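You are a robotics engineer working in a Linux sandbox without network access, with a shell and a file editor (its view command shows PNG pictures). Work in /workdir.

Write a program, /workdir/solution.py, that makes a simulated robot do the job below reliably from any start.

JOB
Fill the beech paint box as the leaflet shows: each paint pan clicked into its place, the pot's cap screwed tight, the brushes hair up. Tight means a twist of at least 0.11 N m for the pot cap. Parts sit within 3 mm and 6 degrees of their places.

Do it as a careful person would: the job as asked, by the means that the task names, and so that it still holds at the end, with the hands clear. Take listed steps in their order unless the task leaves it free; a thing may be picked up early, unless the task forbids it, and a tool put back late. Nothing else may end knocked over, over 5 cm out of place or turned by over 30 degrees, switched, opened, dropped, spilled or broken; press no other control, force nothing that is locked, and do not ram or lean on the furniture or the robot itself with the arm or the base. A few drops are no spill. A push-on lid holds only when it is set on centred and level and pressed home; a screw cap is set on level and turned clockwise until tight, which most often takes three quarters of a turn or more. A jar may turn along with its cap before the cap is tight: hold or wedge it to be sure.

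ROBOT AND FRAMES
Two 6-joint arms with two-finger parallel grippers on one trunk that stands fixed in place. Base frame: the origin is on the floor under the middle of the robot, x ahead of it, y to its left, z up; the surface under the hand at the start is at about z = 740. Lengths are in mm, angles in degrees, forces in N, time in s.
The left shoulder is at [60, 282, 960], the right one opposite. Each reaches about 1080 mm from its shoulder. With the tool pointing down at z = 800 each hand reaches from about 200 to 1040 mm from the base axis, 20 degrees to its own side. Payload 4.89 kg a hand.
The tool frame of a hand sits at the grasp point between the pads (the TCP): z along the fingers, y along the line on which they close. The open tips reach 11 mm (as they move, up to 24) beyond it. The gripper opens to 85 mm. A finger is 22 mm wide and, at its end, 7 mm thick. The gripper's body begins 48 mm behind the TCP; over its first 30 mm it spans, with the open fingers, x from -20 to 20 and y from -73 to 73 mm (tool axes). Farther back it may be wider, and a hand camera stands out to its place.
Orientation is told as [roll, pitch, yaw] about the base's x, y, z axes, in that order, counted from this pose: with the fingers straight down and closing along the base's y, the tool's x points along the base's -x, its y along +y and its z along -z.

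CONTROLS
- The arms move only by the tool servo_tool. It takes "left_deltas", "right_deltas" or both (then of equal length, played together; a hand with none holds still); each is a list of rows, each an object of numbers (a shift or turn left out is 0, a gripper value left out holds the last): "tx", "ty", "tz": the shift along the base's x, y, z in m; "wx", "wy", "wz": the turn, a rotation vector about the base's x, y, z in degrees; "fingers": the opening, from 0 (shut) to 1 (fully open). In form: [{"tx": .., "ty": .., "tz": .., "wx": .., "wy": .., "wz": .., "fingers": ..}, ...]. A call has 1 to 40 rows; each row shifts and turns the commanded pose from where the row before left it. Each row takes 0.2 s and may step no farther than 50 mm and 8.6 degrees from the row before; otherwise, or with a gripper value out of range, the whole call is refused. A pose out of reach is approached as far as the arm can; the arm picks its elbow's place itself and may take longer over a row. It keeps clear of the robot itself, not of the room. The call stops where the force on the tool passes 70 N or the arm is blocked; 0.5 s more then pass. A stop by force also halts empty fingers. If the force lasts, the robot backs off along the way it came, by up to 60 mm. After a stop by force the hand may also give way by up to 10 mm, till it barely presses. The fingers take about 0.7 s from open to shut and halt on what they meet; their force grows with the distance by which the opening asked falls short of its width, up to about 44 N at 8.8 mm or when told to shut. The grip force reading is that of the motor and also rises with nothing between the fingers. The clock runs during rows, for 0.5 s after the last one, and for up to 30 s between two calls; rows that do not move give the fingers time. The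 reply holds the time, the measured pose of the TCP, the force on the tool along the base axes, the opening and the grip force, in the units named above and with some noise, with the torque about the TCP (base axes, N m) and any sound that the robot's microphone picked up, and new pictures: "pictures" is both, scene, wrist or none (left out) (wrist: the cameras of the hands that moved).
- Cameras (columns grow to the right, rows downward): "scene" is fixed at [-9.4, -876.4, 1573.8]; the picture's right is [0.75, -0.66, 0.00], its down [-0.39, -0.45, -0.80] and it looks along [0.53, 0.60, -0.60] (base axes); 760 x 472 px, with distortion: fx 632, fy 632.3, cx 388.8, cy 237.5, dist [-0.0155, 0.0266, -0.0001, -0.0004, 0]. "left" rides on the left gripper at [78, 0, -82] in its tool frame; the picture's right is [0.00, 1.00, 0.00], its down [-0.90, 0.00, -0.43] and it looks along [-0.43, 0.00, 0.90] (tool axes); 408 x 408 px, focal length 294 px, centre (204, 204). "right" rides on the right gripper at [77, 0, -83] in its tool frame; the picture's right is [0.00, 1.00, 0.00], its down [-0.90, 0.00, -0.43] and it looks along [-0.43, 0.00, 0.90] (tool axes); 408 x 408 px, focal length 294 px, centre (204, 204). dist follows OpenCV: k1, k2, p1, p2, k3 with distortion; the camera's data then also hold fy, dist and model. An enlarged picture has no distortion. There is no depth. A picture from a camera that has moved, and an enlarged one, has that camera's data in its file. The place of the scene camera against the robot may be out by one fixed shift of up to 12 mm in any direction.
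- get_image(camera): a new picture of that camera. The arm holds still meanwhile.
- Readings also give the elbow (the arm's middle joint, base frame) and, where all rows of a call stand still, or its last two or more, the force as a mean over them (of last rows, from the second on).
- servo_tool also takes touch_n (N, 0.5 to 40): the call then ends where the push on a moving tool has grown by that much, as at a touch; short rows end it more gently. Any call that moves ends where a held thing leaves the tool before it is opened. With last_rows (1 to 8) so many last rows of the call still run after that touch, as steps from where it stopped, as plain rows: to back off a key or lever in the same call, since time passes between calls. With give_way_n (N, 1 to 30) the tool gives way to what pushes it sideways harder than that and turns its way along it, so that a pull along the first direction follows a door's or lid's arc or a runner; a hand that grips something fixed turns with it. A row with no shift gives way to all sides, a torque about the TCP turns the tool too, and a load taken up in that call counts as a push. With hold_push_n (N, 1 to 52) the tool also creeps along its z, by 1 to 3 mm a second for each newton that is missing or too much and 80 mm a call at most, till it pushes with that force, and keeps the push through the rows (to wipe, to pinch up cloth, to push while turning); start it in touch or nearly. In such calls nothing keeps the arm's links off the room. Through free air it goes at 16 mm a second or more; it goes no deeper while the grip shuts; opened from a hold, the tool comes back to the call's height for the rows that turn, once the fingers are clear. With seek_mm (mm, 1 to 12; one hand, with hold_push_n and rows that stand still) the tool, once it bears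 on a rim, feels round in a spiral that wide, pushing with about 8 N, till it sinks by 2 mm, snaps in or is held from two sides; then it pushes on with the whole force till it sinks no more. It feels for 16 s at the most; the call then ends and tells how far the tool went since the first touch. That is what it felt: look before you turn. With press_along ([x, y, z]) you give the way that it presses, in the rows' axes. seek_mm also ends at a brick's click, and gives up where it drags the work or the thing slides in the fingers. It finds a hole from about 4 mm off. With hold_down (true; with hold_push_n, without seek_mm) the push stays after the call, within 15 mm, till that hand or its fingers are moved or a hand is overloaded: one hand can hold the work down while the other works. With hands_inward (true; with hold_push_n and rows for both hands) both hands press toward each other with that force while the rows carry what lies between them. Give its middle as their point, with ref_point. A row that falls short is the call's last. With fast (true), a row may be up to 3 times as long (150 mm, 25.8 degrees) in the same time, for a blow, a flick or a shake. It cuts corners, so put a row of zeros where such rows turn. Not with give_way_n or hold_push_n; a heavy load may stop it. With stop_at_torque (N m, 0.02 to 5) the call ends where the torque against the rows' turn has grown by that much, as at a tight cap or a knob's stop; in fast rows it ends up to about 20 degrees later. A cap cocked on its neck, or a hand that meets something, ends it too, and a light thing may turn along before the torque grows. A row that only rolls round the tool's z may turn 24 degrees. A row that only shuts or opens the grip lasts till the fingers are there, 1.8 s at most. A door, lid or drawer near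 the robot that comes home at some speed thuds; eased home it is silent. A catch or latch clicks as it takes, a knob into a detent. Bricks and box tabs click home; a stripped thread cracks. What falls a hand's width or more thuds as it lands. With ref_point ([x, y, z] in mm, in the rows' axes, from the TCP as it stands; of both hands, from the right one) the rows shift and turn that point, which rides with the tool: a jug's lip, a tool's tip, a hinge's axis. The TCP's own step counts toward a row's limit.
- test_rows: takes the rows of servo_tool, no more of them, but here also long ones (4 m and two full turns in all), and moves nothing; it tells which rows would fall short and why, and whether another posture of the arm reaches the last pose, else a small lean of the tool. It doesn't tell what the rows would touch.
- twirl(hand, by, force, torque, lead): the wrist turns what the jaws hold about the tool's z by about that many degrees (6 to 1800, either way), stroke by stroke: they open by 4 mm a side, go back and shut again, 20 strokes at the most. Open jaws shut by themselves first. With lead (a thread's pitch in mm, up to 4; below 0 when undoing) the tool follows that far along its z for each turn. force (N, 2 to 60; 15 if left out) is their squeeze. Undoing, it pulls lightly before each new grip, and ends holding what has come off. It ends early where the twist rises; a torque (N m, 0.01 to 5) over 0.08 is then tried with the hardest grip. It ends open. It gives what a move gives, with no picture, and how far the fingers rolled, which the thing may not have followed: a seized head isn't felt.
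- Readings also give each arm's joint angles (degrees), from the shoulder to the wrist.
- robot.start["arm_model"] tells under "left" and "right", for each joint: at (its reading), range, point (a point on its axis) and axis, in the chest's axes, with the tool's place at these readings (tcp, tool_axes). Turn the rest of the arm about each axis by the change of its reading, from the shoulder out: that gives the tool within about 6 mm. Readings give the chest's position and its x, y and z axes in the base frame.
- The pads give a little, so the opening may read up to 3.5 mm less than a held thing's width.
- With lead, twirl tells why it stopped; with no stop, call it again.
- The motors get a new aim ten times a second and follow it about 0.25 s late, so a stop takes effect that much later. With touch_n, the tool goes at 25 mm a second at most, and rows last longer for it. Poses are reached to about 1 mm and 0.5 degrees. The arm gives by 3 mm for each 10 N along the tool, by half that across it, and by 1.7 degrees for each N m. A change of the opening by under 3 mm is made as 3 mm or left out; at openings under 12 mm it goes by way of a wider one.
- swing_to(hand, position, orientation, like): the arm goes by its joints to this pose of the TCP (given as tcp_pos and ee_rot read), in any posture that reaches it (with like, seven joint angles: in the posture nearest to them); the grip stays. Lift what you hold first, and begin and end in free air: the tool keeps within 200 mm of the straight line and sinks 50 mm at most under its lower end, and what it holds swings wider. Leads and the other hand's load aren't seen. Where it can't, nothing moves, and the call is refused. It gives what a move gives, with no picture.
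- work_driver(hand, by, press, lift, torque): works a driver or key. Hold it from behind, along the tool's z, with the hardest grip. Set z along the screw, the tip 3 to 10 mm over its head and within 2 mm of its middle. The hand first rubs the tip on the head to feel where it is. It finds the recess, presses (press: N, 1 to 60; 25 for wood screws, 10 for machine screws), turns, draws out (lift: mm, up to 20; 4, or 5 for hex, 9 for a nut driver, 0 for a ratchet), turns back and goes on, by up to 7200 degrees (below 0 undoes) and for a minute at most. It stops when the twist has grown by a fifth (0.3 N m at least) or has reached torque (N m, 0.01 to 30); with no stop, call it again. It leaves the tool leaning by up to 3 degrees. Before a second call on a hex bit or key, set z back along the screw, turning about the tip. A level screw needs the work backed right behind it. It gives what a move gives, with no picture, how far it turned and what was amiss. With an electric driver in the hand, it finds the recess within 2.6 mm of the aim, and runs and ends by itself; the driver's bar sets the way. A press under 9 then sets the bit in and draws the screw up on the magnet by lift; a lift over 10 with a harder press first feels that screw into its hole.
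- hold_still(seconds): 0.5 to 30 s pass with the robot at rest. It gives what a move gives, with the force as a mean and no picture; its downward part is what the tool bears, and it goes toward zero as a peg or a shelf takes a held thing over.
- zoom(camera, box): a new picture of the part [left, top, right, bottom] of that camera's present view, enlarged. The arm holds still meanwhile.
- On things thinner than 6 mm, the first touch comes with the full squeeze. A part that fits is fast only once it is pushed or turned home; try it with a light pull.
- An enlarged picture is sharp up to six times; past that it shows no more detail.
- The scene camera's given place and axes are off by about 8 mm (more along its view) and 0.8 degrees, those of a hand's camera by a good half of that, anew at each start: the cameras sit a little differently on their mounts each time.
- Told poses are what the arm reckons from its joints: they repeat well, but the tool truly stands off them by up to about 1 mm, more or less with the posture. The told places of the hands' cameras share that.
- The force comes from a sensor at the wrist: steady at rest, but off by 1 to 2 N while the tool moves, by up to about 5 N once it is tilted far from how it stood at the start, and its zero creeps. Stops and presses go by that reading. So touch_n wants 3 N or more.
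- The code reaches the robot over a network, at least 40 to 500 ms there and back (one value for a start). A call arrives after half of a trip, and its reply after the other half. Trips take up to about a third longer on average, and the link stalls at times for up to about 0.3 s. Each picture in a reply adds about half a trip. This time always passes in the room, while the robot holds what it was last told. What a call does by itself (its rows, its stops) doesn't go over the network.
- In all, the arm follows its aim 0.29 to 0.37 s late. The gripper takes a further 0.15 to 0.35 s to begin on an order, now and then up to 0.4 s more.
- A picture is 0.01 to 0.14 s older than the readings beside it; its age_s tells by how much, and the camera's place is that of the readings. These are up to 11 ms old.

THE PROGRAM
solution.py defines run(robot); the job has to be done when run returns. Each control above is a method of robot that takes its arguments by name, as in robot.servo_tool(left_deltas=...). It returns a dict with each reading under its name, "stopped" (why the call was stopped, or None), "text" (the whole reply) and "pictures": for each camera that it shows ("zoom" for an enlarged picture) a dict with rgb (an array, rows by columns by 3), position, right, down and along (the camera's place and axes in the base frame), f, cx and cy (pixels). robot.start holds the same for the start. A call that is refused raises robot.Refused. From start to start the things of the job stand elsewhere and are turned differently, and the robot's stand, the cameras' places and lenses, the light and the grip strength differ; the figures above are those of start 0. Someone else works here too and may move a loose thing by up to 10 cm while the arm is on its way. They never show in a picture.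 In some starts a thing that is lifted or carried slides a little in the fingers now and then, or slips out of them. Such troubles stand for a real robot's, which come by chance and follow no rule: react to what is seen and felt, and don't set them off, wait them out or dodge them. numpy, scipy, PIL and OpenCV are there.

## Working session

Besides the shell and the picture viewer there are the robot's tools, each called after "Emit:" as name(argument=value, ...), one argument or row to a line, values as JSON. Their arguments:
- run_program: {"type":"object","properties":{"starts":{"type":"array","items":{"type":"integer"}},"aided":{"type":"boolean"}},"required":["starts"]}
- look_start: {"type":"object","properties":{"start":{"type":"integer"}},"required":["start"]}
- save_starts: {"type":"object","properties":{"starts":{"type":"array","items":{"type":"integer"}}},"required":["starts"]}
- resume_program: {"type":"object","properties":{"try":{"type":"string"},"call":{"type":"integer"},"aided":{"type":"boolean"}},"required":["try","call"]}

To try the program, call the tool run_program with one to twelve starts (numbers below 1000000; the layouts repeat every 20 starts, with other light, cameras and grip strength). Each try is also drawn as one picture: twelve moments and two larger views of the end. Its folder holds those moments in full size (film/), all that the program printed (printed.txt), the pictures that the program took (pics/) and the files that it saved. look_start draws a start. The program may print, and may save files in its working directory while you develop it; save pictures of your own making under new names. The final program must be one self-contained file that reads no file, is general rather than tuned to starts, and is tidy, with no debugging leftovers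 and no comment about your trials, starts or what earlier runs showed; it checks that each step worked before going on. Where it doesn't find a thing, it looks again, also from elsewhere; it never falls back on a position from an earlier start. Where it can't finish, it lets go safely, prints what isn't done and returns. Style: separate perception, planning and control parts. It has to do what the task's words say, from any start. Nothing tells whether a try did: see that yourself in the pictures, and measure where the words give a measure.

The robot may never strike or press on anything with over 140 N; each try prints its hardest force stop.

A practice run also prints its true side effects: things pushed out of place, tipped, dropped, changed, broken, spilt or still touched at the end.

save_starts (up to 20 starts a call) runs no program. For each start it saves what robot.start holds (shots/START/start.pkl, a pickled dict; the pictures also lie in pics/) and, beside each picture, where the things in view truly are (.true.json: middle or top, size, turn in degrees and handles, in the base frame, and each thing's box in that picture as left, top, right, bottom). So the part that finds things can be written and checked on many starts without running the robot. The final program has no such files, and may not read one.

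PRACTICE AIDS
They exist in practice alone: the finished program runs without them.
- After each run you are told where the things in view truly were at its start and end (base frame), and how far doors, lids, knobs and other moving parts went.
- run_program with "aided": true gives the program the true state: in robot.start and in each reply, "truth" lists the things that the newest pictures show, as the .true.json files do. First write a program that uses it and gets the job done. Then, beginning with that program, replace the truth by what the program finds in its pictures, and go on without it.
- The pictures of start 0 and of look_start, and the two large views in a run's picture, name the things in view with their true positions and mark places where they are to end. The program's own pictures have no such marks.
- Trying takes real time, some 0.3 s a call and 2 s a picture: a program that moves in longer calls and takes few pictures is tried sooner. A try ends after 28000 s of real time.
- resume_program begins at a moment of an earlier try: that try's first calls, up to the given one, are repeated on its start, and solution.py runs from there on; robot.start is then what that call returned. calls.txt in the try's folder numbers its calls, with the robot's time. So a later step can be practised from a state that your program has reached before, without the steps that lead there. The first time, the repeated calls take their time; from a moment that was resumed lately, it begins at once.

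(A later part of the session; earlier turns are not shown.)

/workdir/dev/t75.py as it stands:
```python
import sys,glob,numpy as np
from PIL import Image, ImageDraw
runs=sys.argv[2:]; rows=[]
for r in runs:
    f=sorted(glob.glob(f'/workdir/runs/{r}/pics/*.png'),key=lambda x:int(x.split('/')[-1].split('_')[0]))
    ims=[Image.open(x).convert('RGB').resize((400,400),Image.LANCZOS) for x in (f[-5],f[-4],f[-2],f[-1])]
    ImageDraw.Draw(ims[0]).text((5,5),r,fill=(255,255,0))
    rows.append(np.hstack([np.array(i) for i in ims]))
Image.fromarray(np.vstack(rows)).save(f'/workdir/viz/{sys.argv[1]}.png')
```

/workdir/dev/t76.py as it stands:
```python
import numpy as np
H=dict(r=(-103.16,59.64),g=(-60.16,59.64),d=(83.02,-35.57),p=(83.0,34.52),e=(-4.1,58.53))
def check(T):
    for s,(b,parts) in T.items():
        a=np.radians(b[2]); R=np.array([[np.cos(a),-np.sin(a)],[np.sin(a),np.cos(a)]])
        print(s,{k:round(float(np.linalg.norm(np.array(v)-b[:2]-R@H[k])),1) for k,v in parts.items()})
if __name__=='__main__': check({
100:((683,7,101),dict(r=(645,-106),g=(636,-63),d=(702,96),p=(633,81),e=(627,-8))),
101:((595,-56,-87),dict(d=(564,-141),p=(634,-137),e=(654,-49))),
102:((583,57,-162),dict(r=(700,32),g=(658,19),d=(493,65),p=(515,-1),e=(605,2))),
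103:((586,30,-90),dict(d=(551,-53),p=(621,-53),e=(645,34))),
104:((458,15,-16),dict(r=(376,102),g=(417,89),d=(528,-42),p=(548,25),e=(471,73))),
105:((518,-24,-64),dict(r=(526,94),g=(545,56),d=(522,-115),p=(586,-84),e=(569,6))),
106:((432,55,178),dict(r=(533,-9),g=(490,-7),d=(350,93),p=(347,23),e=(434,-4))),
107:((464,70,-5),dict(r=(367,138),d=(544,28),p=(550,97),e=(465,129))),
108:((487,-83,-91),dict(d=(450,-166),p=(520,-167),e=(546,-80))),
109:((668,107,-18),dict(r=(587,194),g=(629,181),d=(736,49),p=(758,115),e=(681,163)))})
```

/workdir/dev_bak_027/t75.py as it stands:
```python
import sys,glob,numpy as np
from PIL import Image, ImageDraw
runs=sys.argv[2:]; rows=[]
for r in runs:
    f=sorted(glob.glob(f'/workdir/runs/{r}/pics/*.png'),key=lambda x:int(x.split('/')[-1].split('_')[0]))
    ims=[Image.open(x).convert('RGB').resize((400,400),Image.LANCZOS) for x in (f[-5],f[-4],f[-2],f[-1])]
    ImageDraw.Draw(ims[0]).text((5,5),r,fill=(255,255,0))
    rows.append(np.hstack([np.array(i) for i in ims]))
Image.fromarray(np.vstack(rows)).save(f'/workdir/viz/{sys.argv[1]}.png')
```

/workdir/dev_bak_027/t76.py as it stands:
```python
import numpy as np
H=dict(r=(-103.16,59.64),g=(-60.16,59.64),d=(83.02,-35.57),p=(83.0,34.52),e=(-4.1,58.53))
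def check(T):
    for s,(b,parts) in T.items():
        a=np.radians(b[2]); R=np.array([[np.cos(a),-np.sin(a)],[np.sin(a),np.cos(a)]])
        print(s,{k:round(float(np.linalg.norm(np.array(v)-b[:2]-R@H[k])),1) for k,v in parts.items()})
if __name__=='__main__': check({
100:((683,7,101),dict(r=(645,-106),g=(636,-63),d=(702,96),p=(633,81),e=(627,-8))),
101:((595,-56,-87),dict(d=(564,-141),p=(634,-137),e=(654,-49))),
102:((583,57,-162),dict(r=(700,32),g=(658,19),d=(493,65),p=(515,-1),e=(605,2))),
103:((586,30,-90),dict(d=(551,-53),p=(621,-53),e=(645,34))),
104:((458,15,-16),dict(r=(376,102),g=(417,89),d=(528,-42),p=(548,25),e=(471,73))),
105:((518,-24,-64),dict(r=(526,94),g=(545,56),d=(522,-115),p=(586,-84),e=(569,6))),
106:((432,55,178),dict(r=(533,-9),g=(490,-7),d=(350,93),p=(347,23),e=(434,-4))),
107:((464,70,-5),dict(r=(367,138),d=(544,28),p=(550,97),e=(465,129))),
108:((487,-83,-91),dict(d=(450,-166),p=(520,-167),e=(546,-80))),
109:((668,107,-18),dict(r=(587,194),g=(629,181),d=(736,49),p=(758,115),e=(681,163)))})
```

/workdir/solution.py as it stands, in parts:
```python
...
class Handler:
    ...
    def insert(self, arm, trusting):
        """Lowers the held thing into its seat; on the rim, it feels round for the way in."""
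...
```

Emit:
run_program(
  starts=[130,131,132,133,134,135,136,137,138,139],
)

```text
start 130: the program ran to its end; ended at 1047 s after 636 calls; force stops 0; side effects: none; picture: runs/037_start130/film.png
truly, at the start (base frame, mm): beech paint box middle [688.0, -22.0, 763.0], turned -93.0 degrees; red paintbrush middle [636.0, -286.0, 756.0], turned 150.0 degrees; green paintbrush middle [680.0, -308.0, 756.0], turned -26.0 degrees; mixing dish middle [489.0, -358.0, 748.0], turned 84.0 degrees; square water pot middle [548.0, -26.0, 762.0], turned -118.0 degrees; block eraser middle [673.0, -443.0, 748.0], turned -50.0 degrees; yellow paint pan middle [475.0, 205.0, 745.0], turned 24.0 degrees; orange paint pan middle [489.0, 43.0, 745.0], turned -33.0 degrees; red paint pan middle [845.0, 381.0, 745.0], turned -119.0 degrees; pink paint pan middle [661.0, 196.0, 745.0], turned 83.0 degrees; purple paint pan middle [453.0, 328.0, 745.0], turned -136.0 degrees; blue paint pan middle [651.0, 462.0, 745.0], turned -140.0 degrees; teal paint pan middle [746.0, 193.0, 745.0], turned 145.0 degrees; green paint pan middle [586.0, 279.0, 745.0], turned -66.0 degrees; beige paint pan middle [651.0, 264.0, 745.0], turned 165.0 degrees; brown paint pan middle [626.0, 150.0, 745.0], turned 11.0 degrees
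truly, at the end (base frame, mm): beech paint box middle [689.0, -22.0, 763.0], turned -92.0 degrees; red paintbrush middle [753.0, 79.0, 829.0], turned -22.0 degrees; green paintbrush middle [751.0, 36.0, 828.0], turned 76.0 degrees; mixing dish middle [651.0, -103.0, 763.0], turned 138.0 degrees; square water pot middle [720.0, -106.0, 770.0], turned -92.0 degrees; block eraser middle [748.0, -20.0, 763.0], turned -92.0 degrees; yellow paint pan middle [704.0, 79.0, 766.0], turned -92.0 degrees; orange paint pan middle [703.0, 56.0, 766.0], turned -92.0 degrees; red paint pan middle [702.0, 33.0, 766.0], turned -93.0 degrees; pink paint pan middle [701.0, 11.0, 766.0], turned 88.0 degrees; purple paint pan middle [700.0, -12.0, 766.0], turned -92.0 degrees; blue paint pan middle [699.0, -35.0, 766.0], turned 88.0 degrees; teal paint pan middle [649.0, 81.0, 766.0], turned 88.0 degrees; green paint pan middle [648.0, 58.0, 766.0], turned -92.0 degrees; beige paint pan middle [647.0, 36.0, 766.0], turned 88.0 degrees; brown paint pan middle [646.0, 13.0, 766.0], turned 88.0 degrees
The yellow pan: it slid in the fingers.
The yellow pan: it slipped out of the fingers.
The paint box is filled.

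start 131: the program ran to its end; ended at 875 s after 638 calls; force stops 0; side effects: none; picture: runs/037_start131/film.png
truly, at the start (base frame, mm): beech paint box middle [603.0, 132.0, 763.0], turned -84.0 degrees; red paintbrush middle [563.0, -161.0, 756.0], turned 155.0 degrees; green paintbrush middle [608.0, -179.0, 756.0], turned -21.0 degrees; mixing dish middle [463.0, 40.0, 748.0], turned 10.0 degrees; square water pot middle [480.0, -48.0, 762.0], turned 147.0 degrees; block eraser middle [817.0, -129.0, 748.0], turned 95.0 degrees; yellow paint pan middle [549.0, 578.0, 745.0], turned -137.0 degrees; orange paint pan middle [771.0, 570.0, 745.0], turned -135.0 degrees; red paint pan middle [511.0, 466.0, 745.0], turned 59.0 degrees; pink paint pan middle [398.0, 89.0, 745.0], turned -163.0 degrees; purple paint pan middle [492.0, 302.0, 745.0], turned 63.0 degrees; blue paint pan middle [353.0, 462.0, 745.0], turned 136.0 degrees; teal paint pan middle [611.0, 458.0, 745.0], turned 70.0 degrees; green paint pan middle [642.0, 305.0, 745.0], turned 88.0 degrees; beige paint pan middle [739.0, 508.0, 745.0], turned 116.0 degrees; brown paint pan middle [582.0, 390.0, 745.0], turned 90.0 degrees
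truly, at the end (base frame, mm): beech paint box middle [602.0, 130.0, 763.0], turned -85.0 degrees; red paintbrush middle [653.0, 238.0, 829.0], turned -114.0 degrees; green paintbrush middle [656.0, 194.0, 828.0], turned 124.0 degrees; mixing dish middle [574.0, 44.0, 763.0], turned 12.0 degrees; square water pot middle [643.0, 50.0, 770.0], turned -176.0 degrees; block eraser middle [660.0, 138.0, 763.0], turned 95.0 degrees; yellow paint pan middle [604.0, 231.0, 766.0], turned 95.0 degrees; orange paint pan middle [606.0, 209.0, 766.0], turned -85.0 degrees; red paint pan middle [608.0, 186.0, 766.0], turned 95.0 degrees; pink paint pan middle [610.0, 163.0, 766.0], turned -85.0 degrees; purple paint pan middle [612.0, 141.0, 766.0], turned 95.0 degrees; blue paint pan middle [614.0, 118.0, 766.0], turned 95.0 degrees; teal paint pan middle [549.0, 227.0, 766.0], turned 95.0 degrees; green paint pan middle [551.0, 204.0, 766.0], turned 95.0 degrees; beige paint pan middle [553.0, 181.0, 766.0], turned 95.0 degrees; brown paint pan middle [555.0, 159.0, 766.0], turned 95.0 degrees
The blue pan: it slid in the fingers.
The paint box is filled.

start 132: the program ran to its end; ended at 812 s after 570 calls; force stops 0; side effects: none; picture: runs/037_start132/film.png
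truly, at the start (base frame, mm): beech paint box middle [444.0, 8.0, 763.0], turned -7.0 degrees; red paintbrush middle [683.0, -117.0, 756.0], turned -170.0 degrees; green paintbrush middle [730.0, -105.0, 756.0], turned 14.0 degrees; mixing dish middle [834.0, -273.0, 748.0], turned -3.0 degrees; square water pot middle [434.0, -241.0, 762.0], turned 65.0 degrees; block eraser middle [475.0, -368.0, 748.0], turned -94.0 degrees; yellow paint pan middle [459.0, 305.0, 745.0], turned -10.0 degrees; orange paint pan middle [603.0, 456.0, 745.0], turned 69.0 degrees; red paint pan middle [763.0, 447.0, 745.0], turned 29.0 degrees; pink paint pan middle [667.0, 35.0, 745.0], turned 18.0 degrees; purple paint pan middle [745.0, 265.0, 745.0], turned 88.0 degrees; blue paint pan middle [468.0, 409.0, 745.0], turned 86.0 degrees; teal paint pan middle [689.0, 399.0, 745.0], turned 160.0 degrees; green paint pan middle [570.0, 179.0, 745.0], turned 39.0 degrees; beige paint pan middle [496.0, 461.0, 745.0], turned 91.0 degrees; brown paint pan middle [584.0, 256.0, 745.0], turned -130.0 degrees
truly, at the end (base frame, mm): beech paint box middle [444.0, 8.0, 763.0], turned -6.0 degrees; mixing dish middle [523.0, -37.0, 763.0], turned 34.0 degrees; square water pot middle [531.0, 33.0, 770.0], turned 82.0 degrees; block eraser middle [447.0, 66.0, 763.0], turned -6.0 degrees; yellow paint pan middle [345.0, 29.0, 766.0], turned -7.0 degrees; orange paint pan middle [368.0, 27.0, 766.0], turned -7.0 degrees; red paint pan middle [390.0, 24.0, 766.0], turned -6.0 degrees; pink paint pan middle [413.0, 22.0, 766.0], turned -6.0 degrees; purple paint pan middle [436.0, 19.0, 766.0], turned -7.0 degrees; blue paint pan middle [458.0, 17.0, 766.0], turned -6.0 degrees; teal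 paint pan middle [339.0, -25.0, 766.0], turned 174.0 degrees; green paint pan middle [362.0, -28.0, 766.0], turned -6.0 degrees; beige paint pan middle [384.0, -30.0, 766.0], turned -6.0 degrees; brown paint pan middle [407.0, -33.0, 766.0], turned 174.0 degrees; grey paint pan middle [429.0, -35.0, 766.0], turned 174.0 degrees; black paint pan middle [452.0, -38.0, 766.0], turned -6.0 degrees
The paint box is filled.

start 133: the program ran to its end; ended at 862 s after 687 calls; force stops 0; side effects: none; picture: runs/037_start133/film.png
truly, at the start (base frame, mm): beech paint box middle [674.0, -70.0, 763.0], turned -78.0 degrees; red paintbrush middle [697.0, -317.0, 756.0], turned 180.0 degrees; green paintbrush middle [746.0, -314.0, 756.0], turned 4.0 degrees; mixing dish middle [634.0, -407.0, 748.0], turned -88.0 degrees; square water pot middle [482.0, -296.0, 762.0], turned -145.0 degrees; block eraser middle [655.0, -479.0, 748.0], turned 63.0 degrees; yellow paint pan middle [687.0, 109.0, 745.0], turned 105.0 degrees; orange paint pan middle [933.0, 156.0, 745.0], turned 119.0 degrees; red paint pan middle [510.0, 61.0, 745.0], turned 34.0 degrees; pink paint pan middle [516.0, 130.0, 745.0], turned 95.0 degrees; purple paint pan middle [900.0, 207.0, 745.0], turned -80.0 degrees; blue paint pan middle [514.0, -81.0, 745.0], turned -178.0 degrees; teal paint pan middle [614.0, 113.0, 745.0], turned 137.0 degrees; green paint pan middle [783.0, 339.0, 745.0], turned 43.0 degrees; beige paint pan middle [480.0, -28.0, 745.0], turned -25.0 degrees; brown paint pan middle [810.0, -53.0, 745.0], turned -172.0 degrees
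truly, at the end (base frame, mm): beech paint box middle [675.0, -70.0, 763.0], turned -78.0 degrees; mixing dish middle [658.0, -159.0, 763.0], turned -92.0 degrees; square water pot middle [726.0, -144.0, 770.0], turned -169.0 degrees; block eraser middle [731.0, -54.0, 763.0], turned 101.0 degrees; yellow paint pan middle [665.0, 31.0, 766.0], turned 102.0 degrees; orange paint pan middle [669.0, 9.0, 766.0], turned 102.0 degrees; red paint pan middle [674.0, -14.0, 766.0], turned 102.0 degrees; pink paint pan middle [679.0, -36.0, 766.0], turned 102.0 degrees; purple paint pan middle [683.0, -58.0, 766.0], turned -78.0 degrees; blue paint pan middle [688.0, -80.0, 766.0], turned 102.0 degrees; teal paint pan middle [611.0, 20.0, 766.0], turned 102.0 degrees; green paint pan middle [616.0, -3.0, 766.0], turned 102.0 degrees; brown paint pan middle [625.0, -47.0, 766.0], turned 102.0 degrees; grey paint pan middle [629.0, -69.0, 766.0], turned 102.0 degrees; black paint pan middle [634.0, -92.0, 766.0], turned -78.0 degrees; pot cap middle [726.0, -144.0, 789.0], turned 80.0 degrees
The red pan: it slipped out of the fingers.
The green pan: it slid in the fingers.
The paint box is filled.

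start 134: the program ran to its end; ended at 1143 s after 738 calls; force stops 0; side effects: none; picture: runs/037_start134/film.png
truly, at the start (base frame, mm): beech paint box middle [714.0, 13.0, 763.0], turned -92.0 degrees; red paintbrush middle [636.0, -216.0, 756.0], turned 168.0 degrees; green paintbrush middle [684.0, -223.0, 756.0], turned -8.0 degrees; mixing dish middle [550.0, 6.0, 748.0], turned -41.0 degrees; square water pot middle [720.0, -421.0, 762.0], turned -94.0 degrees; block eraser middle [539.0, -77.0, 748.0], turned -76.0 degrees; yellow paint pan middle [728.0, 322.0, 745.0], turned 151.0 degrees; orange paint pan middle [626.0, 223.0, 745.0], turned -12.0 degrees; red paint pan middle [747.0, 427.0, 745.0], turned -138.0 degrees; pink paint pan middle [800.0, 366.0, 745.0], turned 67.0 degrees; purple paint pan middle [811.0, 272.0, 745.0], turned 136.0 degrees; blue paint pan middle [827.0, 30.0, 745.0], turned -178.0 degrees; teal paint pan middle [709.0, 489.0, 745.0], turned -78.0 degrees; green paint pan middle [708.0, 194.0, 745.0], turned -155.0 degrees; beige paint pan middle [599.0, 92.0, 745.0], turned -79.0 degrees; brown paint pan middle [837.0, 105.0, 745.0], turned 42.0 degrees
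truly, at the end (base frame, mm): beech paint box middle [713.0, 12.0, 763.0], turned -93.0 degrees; red paintbrush middle [779.0, 112.0, 829.0], turned -22.0 degrees; green paintbrush middle [776.0, 69.0, 828.0], turned 58.0 degrees; mixing dish middle [674.0, -69.0, 763.0], turned -48.0 degrees; square water pot middle [743.0, -73.0, 770.0], turned -94.0 degrees; block eraser middle [772.0, 13.0, 763.0], turned -93.0 degrees; yellow paint pan middle [729.0, 112.0, 766.0], turned 87.0 degrees; orange paint pan middle [728.0, 90.0, 766.0], turned -93.0 degrees; red paint pan middle [727.0, 67.0, 766.0], turned -93.0 degrees; pink paint pan middle [726.0, 44.0, 766.0], turned -93.0 degrees; purple paint pan middle [724.0, 22.0, 766.0], turned 87.0 degrees; blue paint pan middle [723.0, -1.0, 766.0], turned 87.0 degrees; teal paint pan middle [674.0, 115.0, 766.0], turned -93.0 degrees; green paint pan middle [673.0, 93.0, 766.0], turned -93.0 degrees; beige paint pan middle [672.0, 70.0, 766.0], turned -93.0 degrees; brown paint pan middle [671.0, 47.0, 766.0], turned 87.0 degrees
The yellow pan: the fingers did not get hold of it.
The pink pan: it slid in the fingers.
The pink pan: it slid in the fingers.
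The teal pan: it slipped out of the fingers.
The pot: it slid in the fingers.
The green brush: it slipped out of the fingers.
The paint box is filled.

start 135: the program ran to its end; ended at 790 s after 592 calls; force stops 0; side effects: none; picture: runs/037_start135/film.png
truly, at the start (base frame, mm): beech paint box middle [737.0, -70.0, 763.0], turned -90.0 degrees; red paintbrush middle [797.0, -369.0, 756.0], turned -168.0 degrees; green paintbrush middle [843.0, -356.0, 756.0], turned 17.0 degrees; mixing dish middle [717.0, -412.0, 748.0], turned 139.0 degrees; square water pot middle [628.0, -320.0, 762.0], turned 1.0 degrees; block eraser middle [571.0, -192.0, 748.0], turned -162.0 degrees; yellow paint pan middle [592.0, 309.0, 745.0], turned 171.0 degrees; orange paint pan middle [604.0, 28.0, 745.0], turned 89.0 degrees; red paint pan middle [779.0, 258.0, 745.0], turned -60.0 degrees; pink paint pan middle [707.0, 124.0, 745.0], turned 78.0 degrees; purple paint pan middle [525.0, 110.0, 745.0], turned -87.0 degrees; blue paint pan middle [655.0, 280.0, 745.0], turned -132.0 degrees; teal paint pan middle [636.0, 155.0, 745.0], turned 135.0 degrees; green paint pan middle [466.0, 247.0, 745.0], turned 175.0 degrees; beige paint pan middle [878.0, 221.0, 745.0], turned -44.0 degrees; brown paint pan middle [818.0, 119.0, 745.0], turned 24.0 degrees
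truly, at the end (base frame, mm): beech paint box middle [736.0, -69.0, 763.0], turned -90.0 degrees; red paintbrush middle [796.0, 34.0, 829.0], turned -19.0 degrees; green paintbrush middle [796.0, -10.0, 828.0], turned 118.0 degrees; mixing dish middle [700.0, -152.0, 763.0], turned 152.0 degrees; square water pot middle [770.0, -152.0, 770.0], turned 0.0 degrees; block eraser middle [794.0, -65.0, 763.0], turned -91.0 degrees; yellow paint pan middle [747.0, 32.0, 766.0], turned 90.0 degrees; orange paint pan middle [747.0, 9.0, 766.0], turned 90.0 degrees; red paint pan middle [747.0, -13.0, 766.0], turned -90.0 degrees; pink paint pan middle [746.0, -36.0, 766.0], turned 90.0 degrees; purple paint pan middle [746.0, -59.0, 766.0], turned -90.0 degrees; blue paint pan middle [746.0, -81.0, 766.0], turned -90.0 degrees; teal paint pan middle [692.0, 32.0, 766.0], turned 89.0 degrees; green paint pan middle [692.0, 10.0, 766.0], turned 90.0 degrees; beige paint pan middle [692.0, -13.0, 766.0], turned -90.0 degrees; brown paint pan middle [691.0, -36.0, 766.0], turned 90.0 degrees
The paint box is filled.

start 136: the program ran to its end; ended at 725 s after 552 calls; force stops 0; side effects: none; picture: runs/037_start136/film.png
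truly, at the start (base frame, mm): beech paint box middle [624.0, 149.0, 763.0], turned -94.0 degrees; red paintbrush middle [652.0, -135.0, 756.0], turned -178.0 degrees; green paintbrush middle [701.0, -130.0, 756.0], turned 6.0 degrees; mixing dish middle [422.0, -102.0, 748.0], turned 60.0 degrees; square water pot middle [764.0, -104.0, 762.0], turned -106.0 degrees; block eraser middle [644.0, -317.0, 748.0], turned -54.0 degrees; yellow paint pan middle [638.0, 337.0, 745.0], turned -104.0 degrees; orange paint pan middle [565.0, 382.0, 745.0], turned 81.0 degrees; red paint pan middle [571.0, 335.0, 745.0], turned 17.0 degrees; pink paint pan middle [750.0, 164.0, 745.0], turned -114.0 degrees; purple paint pan middle [612.0, 530.0, 745.0], turned 123.0 degrees; blue paint pan middle [763.0, 371.0, 745.0], turned -8.0 degrees; teal paint pan middle [464.0, 173.0, 745.0], turned -7.0 degrees; green paint pan middle [649.0, 399.0, 745.0], turned -136.0 degrees; beige paint pan middle [515.0, 331.0, 745.0], turned 94.0 degrees; brown paint pan middle [696.0, 536.0, 745.0], turned 31.0 degrees
truly, at the end (base frame, mm): beech paint box middle [624.0, 149.0, 763.0], turned -94.0 degrees; red paintbrush middle [691.0, 248.0, 829.0], turned 97.0 degrees; green paintbrush middle [688.0, 205.0, 828.0], turned 135.0 degrees; mixing dish middle [583.0, 70.0, 763.0], turned 100.0 degrees; square water pot middle [653.0, 64.0, 770.0], turned -94.0 degrees; block eraser middle [683.0, 149.0, 763.0], turned -94.0 degrees; yellow paint pan middle [642.0, 249.0, 766.0], turned -94.0 degrees; orange paint pan middle [640.0, 227.0, 766.0], turned 86.0 degrees; red paint pan middle [639.0, 204.0, 766.0], turned 86.0 degrees; pink paint pan middle [637.0, 182.0, 766.0], turned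 -94.0 degrees; purple paint pan middle [635.0, 159.0, 766.0], turned 86.0 degrees; blue paint pan middle [634.0, 136.0, 766.0], turned -94.0 degrees; teal paint pan middle [587.0, 253.0, 766.0], turned 86.0 degrees; green paint pan middle [585.0, 231.0, 766.0], turned -94.0 degrees; beige paint pan middle [584.0, 208.0, 766.0], turned 86.0 degrees; brown paint pan middle [582.0, 185.0, 766.0], turned 86.0 degrees
The paint box is filled.

start 137: the program ran to its end; ended at 962 s after 627 calls; force stops 0; side effects: none; picture: runs/037_start137/film.png
truly, at the start (base frame, mm): beech paint box middle [408.0, -40.0, 763.0], turned -82.0 degrees; red paintbrush middle [568.0, -313.0, 756.0], turned -171.0 degrees; green paintbrush middle [615.0, -302.0, 756.0], turned 14.0 degrees; mixing dish middle [408.0, -417.0, 748.0], turned -1.0 degrees; square water pot middle [551.0, -202.0, 762.0], turned -45.0 degrees; block eraser middle [483.0, -379.0, 748.0], turned 104.0 degrees; yellow paint pan middle [457.0, 377.0, 745.0], turned -68.0 degrees; orange paint pan middle [619.0, 66.0, 745.0], turned 104.0 degrees; red paint pan middle [643.0, 283.0, 745.0], turned 44.0 degrees; pink paint pan middle [689.0, 52.0, 745.0], turned 69.0 degrees; purple paint pan middle [517.0, 149.0, 745.0], turned -7.0 degrees; blue paint pan middle [321.0, 190.0, 745.0], turned 55.0 degrees; teal paint pan middle [713.0, 449.0, 745.0], turned 50.0 degrees; green paint pan middle [523.0, 247.0, 745.0], turned -46.0 degrees; beige paint pan middle [466.0, 249.0, 745.0], turned -137.0 degrees; brown paint pan middle [560.0, -17.0, 745.0], turned -154.0 degrees
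truly, at the end (base frame, mm): beech paint box middle [409.0, -41.0, 763.0], turned -82.0 degrees; mixing dish middle [386.0, -129.0, 763.0], turned 23.0 degrees; square water pot middle [455.0, -118.0, 770.0], turned 7.0 degrees; block eraser middle [466.0, -29.0, 763.0], turned 98.0 degrees; yellow paint pan middle [405.0, 60.0, 766.0], turned -82.0 degrees; orange paint pan middle [409.0, 38.0, 766.0], turned 98.0 degrees; red paint pan middle [412.0, 15.0, 766.0], turned 98.0 degrees; pink paint pan middle [415.0, -7.0, 766.0], turned 98.0 degrees; purple paint pan middle [418.0, -30.0, 766.0], turned -82.0 degrees; blue paint pan middle [421.0, -52.0, 766.0], turned 98.0 degrees; teal paint pan middle [351.0, 53.0, 766.0], turned -82.0 degrees; green paint pan middle [354.0, 30.0, 766.0], turned -82.0 degrees; beige paint pan middle [357.0, 8.0, 766.0], turned -82.0 degrees; brown paint pan middle [360.0, -15.0, 766.0], turned -82.0 degrees; grey paint pan middle [363.0, -37.0, 766.0], turned -82.0 degrees; black paint pan middle [366.0, -60.0, 766.0], turned -82.0 degrees
The purple pan: the fingers did not get hold of it.
The paint box is filled.

start 138: the program ran to its end; ended at 720 s after 562 calls; force stops 0; side effects: none; picture: runs/037_start138/film.png
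truly, at the start (base frame, mm): beech paint box middle [637.0, 30.0, 763.0], turned -90.0 degrees; red paintbrush middle [680.0, -199.0, 756.0], turned -171.0 degrees; green paintbrush middle [728.0, -188.0, 756.0], turned 14.0 degrees; mixing dish middle [475.0, -112.0, 748.0], turned -12.0 degrees; square water pot middle [551.0, -361.0, 762.0], turned 13.0 degrees; block eraser middle [817.0, -263.0, 748.0], turned -2.0 degrees; yellow paint pan middle [458.0, 153.0, 745.0], turned 161.0 degrees; orange paint pan middle [565.0, 341.0, 745.0], turned 112.0 degrees; red paint pan middle [724.0, 327.0, 745.0], turned 34.0 degrees; pink paint pan middle [758.0, 36.0, 745.0], turned 79.0 degrees; purple paint pan middle [525.0, 204.0, 745.0], turned -126.0 degrees; blue paint pan middle [473.0, 276.0, 745.0], turned -75.0 degrees; teal paint pan middle [507.0, 67.0, 745.0], turned -5.0 degrees; green paint pan middle [435.0, 211.0, 745.0], turned 111.0 degrees; beige paint pan middle [649.0, 327.0, 745.0], turned 30.0 degrees; brown paint pan middle [499.0, 140.0, 745.0], turned -176.0 degrees
truly, at the end (base frame, mm): beech paint box middle [637.0, 30.0, 763.0], turned -90.0 degrees; mixing dish middle [602.0, -53.0, 763.0], turned -15.0 degrees; square water pot middle [672.0, -53.0, 770.0], turned 0.0 degrees; block eraser middle [695.0, 34.0, 763.0], turned 90.0 degrees; yellow paint pan middle [647.0, 131.0, 766.0], turned 90.0 degrees; orange paint pan middle [647.0, 108.0, 766.0], turned 90.0 degrees; red paint pan middle [647.0, 85.0, 766.0], turned 90.0 degrees; pink paint pan middle [647.0, 63.0, 766.0], turned 90.0 degrees; purple paint pan middle [647.0, 40.0, 766.0], turned -90.0 degrees; blue paint pan middle [647.0, 17.0, 766.0], turned -90.0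 degrees; teal paint pan middle [592.0, 131.0, 766.0], turned 90.0 degrees; green paint pan middle [592.0, 108.0, 766.0], turned 90.0 degrees; beige paint pan middle [592.0, 85.0, 766.0], turned 90.0 degrees; brown paint pan middle [592.0, 63.0, 766.0], turned 90.0 degrees; grey paint pan middle [592.0, 40.0, 766.0], turned -90.0 degrees; black paint pan middle [592.0, 17.0, 766.0], turned 90.0 degrees
The paint box is filled.

start 139: the program ran to its end; ended at 889 s after 600 calls; force stops 0; side effects: none; picture: runs/037_start139/film.png
truly, at the start (base frame, mm): beech paint box middle [516.0, 160.0, 763.0], turned -41.0 degrees; red paintbrush middle [656.0, -177.0, 756.0], turned -178.0 degrees; green paintbrush middle [704.0, -172.0, 756.0], turned 6.0 degrees; mixing dish middle [827.0, -171.0, 748.0], turned -48.0 degrees; square water pot middle [654.0, -61.0, 762.0], turned 111.0 degrees; block eraser middle [478.0, -27.0, 748.0], turned 4.0 degrees; yellow paint pan middle [498.0, 436.0, 745.0], turned 7.0 degrees; orange paint pan middle [815.0, 386.0, 745.0], turned 120.0 degrees; red paint pan middle [681.0, 505.0, 745.0], turned -160.0 degrees; pink paint pan middle [739.0, 354.0, 745.0], turned 2.0 degrees; purple paint pan middle [750.0, 249.0, 745.0], turned 142.0 degrees; blue paint pan middle [802.0, 159.0, 745.0], turned 4.0 degrees; teal paint pan middle [620.0, 568.0, 745.0], turned -116.0 degrees; green paint pan middle [572.0, 433.0, 745.0], turned -6.0 degrees; beige paint pan middle [694.0, 303.0, 745.0], turned -107.0 degrees; brown paint pan middle [712.0, 120.0, 745.0], turned 9.0 degrees
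truly, at the end (base frame, mm): beech paint box middle [515.0, 161.0, 763.0], turned -41.0 degrees; red paintbrush middle [477.0, 274.0, 829.0], turned 130.0 degrees; green paintbrush middle [509.0, 245.0, 828.0], turned 148.0 degrees; mixing dish middle [554.0, 80.0, 763.0], turned -12.0 degrees; square water pot middle [601.0, 133.0, 770.0], turned 139.0 degrees; block eraser middle [550.0, 207.0, 763.0], turned -41.0 degrees; yellow paint pan middle [446.0, 235.0, 766.0], turned -41.0 degrees; orange paint pan middle [463.0, 220.0, 766.0], turned 139.0 degrees; red paint pan middle [480.0, 205.0, 766.0], turned 139.0 degrees; pink paint pan middle [497.0, 190.0, 766.0], turned -41.0 degrees; purple paint pan middle [515.0, 175.0, 766.0], turned -41.0 degrees; blue paint pan middle [532.0, 160.0, 766.0], turned -41.0 degrees; teal paint pan middle [410.0, 193.0, 766.0], turned 139.0 degrees; green paint pan middle [427.0, 178.0, 766.0], turned -41.0 degrees; beige paint pan middle [444.0, 164.0, 766.0], turned -41.0 degrees; brown paint pan middle [461.0, 149.0, 766.0], turned -41.0 degrees
The purple pan: it slipped out of the fingers.
The purple pan: it is not where it was.
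The grey pan: it slipped out of the fingers.
The paint box is filled.
```

```bash
cd /workdir; md5sum solution.py dev/solution_v037.py; python3 dev/t75.py m037a 037_start13{0,1,2,3,4}; python3 dev/t75.py m037b 037_start13{5,6,7,8,9}
python3 - <<'EOF'
import sys; sys.path.insert(0,'/workdir/dev')
from t76 import check
check({
130:((689,-22,-92),dict(r=(753,79),g=(751,36),d=(651,-103),p=(720,-106),e=(748,-20))),
131:((602,130,-85),dict(r=(653,238),g=(656,194),d=(574,44),p=(643,50),e=(660,138))),
132:((444,8,-6),dict(d=(523,-37),p=(531,33),e=(447,66))),
133:((675,-70,-78),dict(d=(658,-159),p=(726,-144),e=(731,-54))),
134:((713,12,-93),dict(r=(779,112),g=(776,69),d=(674,-69),p=(743,-73),e=(772,13))),
135:((736,-69,-90),dict(r=(796,34),g=(796,-10),d=(700,-152),p=(770,-152),e=(794,-65))),
136:((624,149,-94),dict(r=(691,248),g=(688,205),d=(583,70),p=(653,64),e=(683,149))),
137:((409,-41,-82),dict(d=(386,-129),p=(455,-118),e=(466,-29))),
138:((637,30,-90),dict(d=(602,-53),p=(672,-53),e=(695,34))),
139:((515,161,-41),dict(r=(477,274),g=(509,245),d=(554,80),p=(601,133),e=(550,207)))})
EOF
```

```text
992eaf5a57e5564ea7db4ee3541b695e  solution.py
992eaf5a57e5564ea7db4ee3541b695e  dev/solution_v037.py
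130 {'r': 0.8, 'g': 0.3, 'd': 0.9, 'p': 0.6, 'e': 0.4}
131 {'r': 0.6, 'g': 1.1, 'd': 0.3, 'p': 0.7, 'e': 1.2}
132 {'d': 1.0, 'p': 1.1, 'e': 1.2}
133 {'d': 0.7, 'p': 0.0, 'e': 0.4}
134 {'r': 1.0, 'g': 0.3, 'd': 0.9, 'p': 0.3, 'e': 0.3}
135 {'r': 0.4, 'g': 1.2, 'd': 0.4, 'p': 0.5, 'e': 0.5}
136 {'r': 0.4, 'g': 0.3, 'd': 1.4, 'p': 0.4, 'e': 0.3}
137 {'d': 1.1, 'p': 0.5, 'e': 0.4}
138 {'d': 0.6, 'p': 0.5, 'e': 0.5}
139 {'r': 0.8, 'g': 0.6, 'd': 0.4, 'p': 0.8, 'e': 0.9}
```

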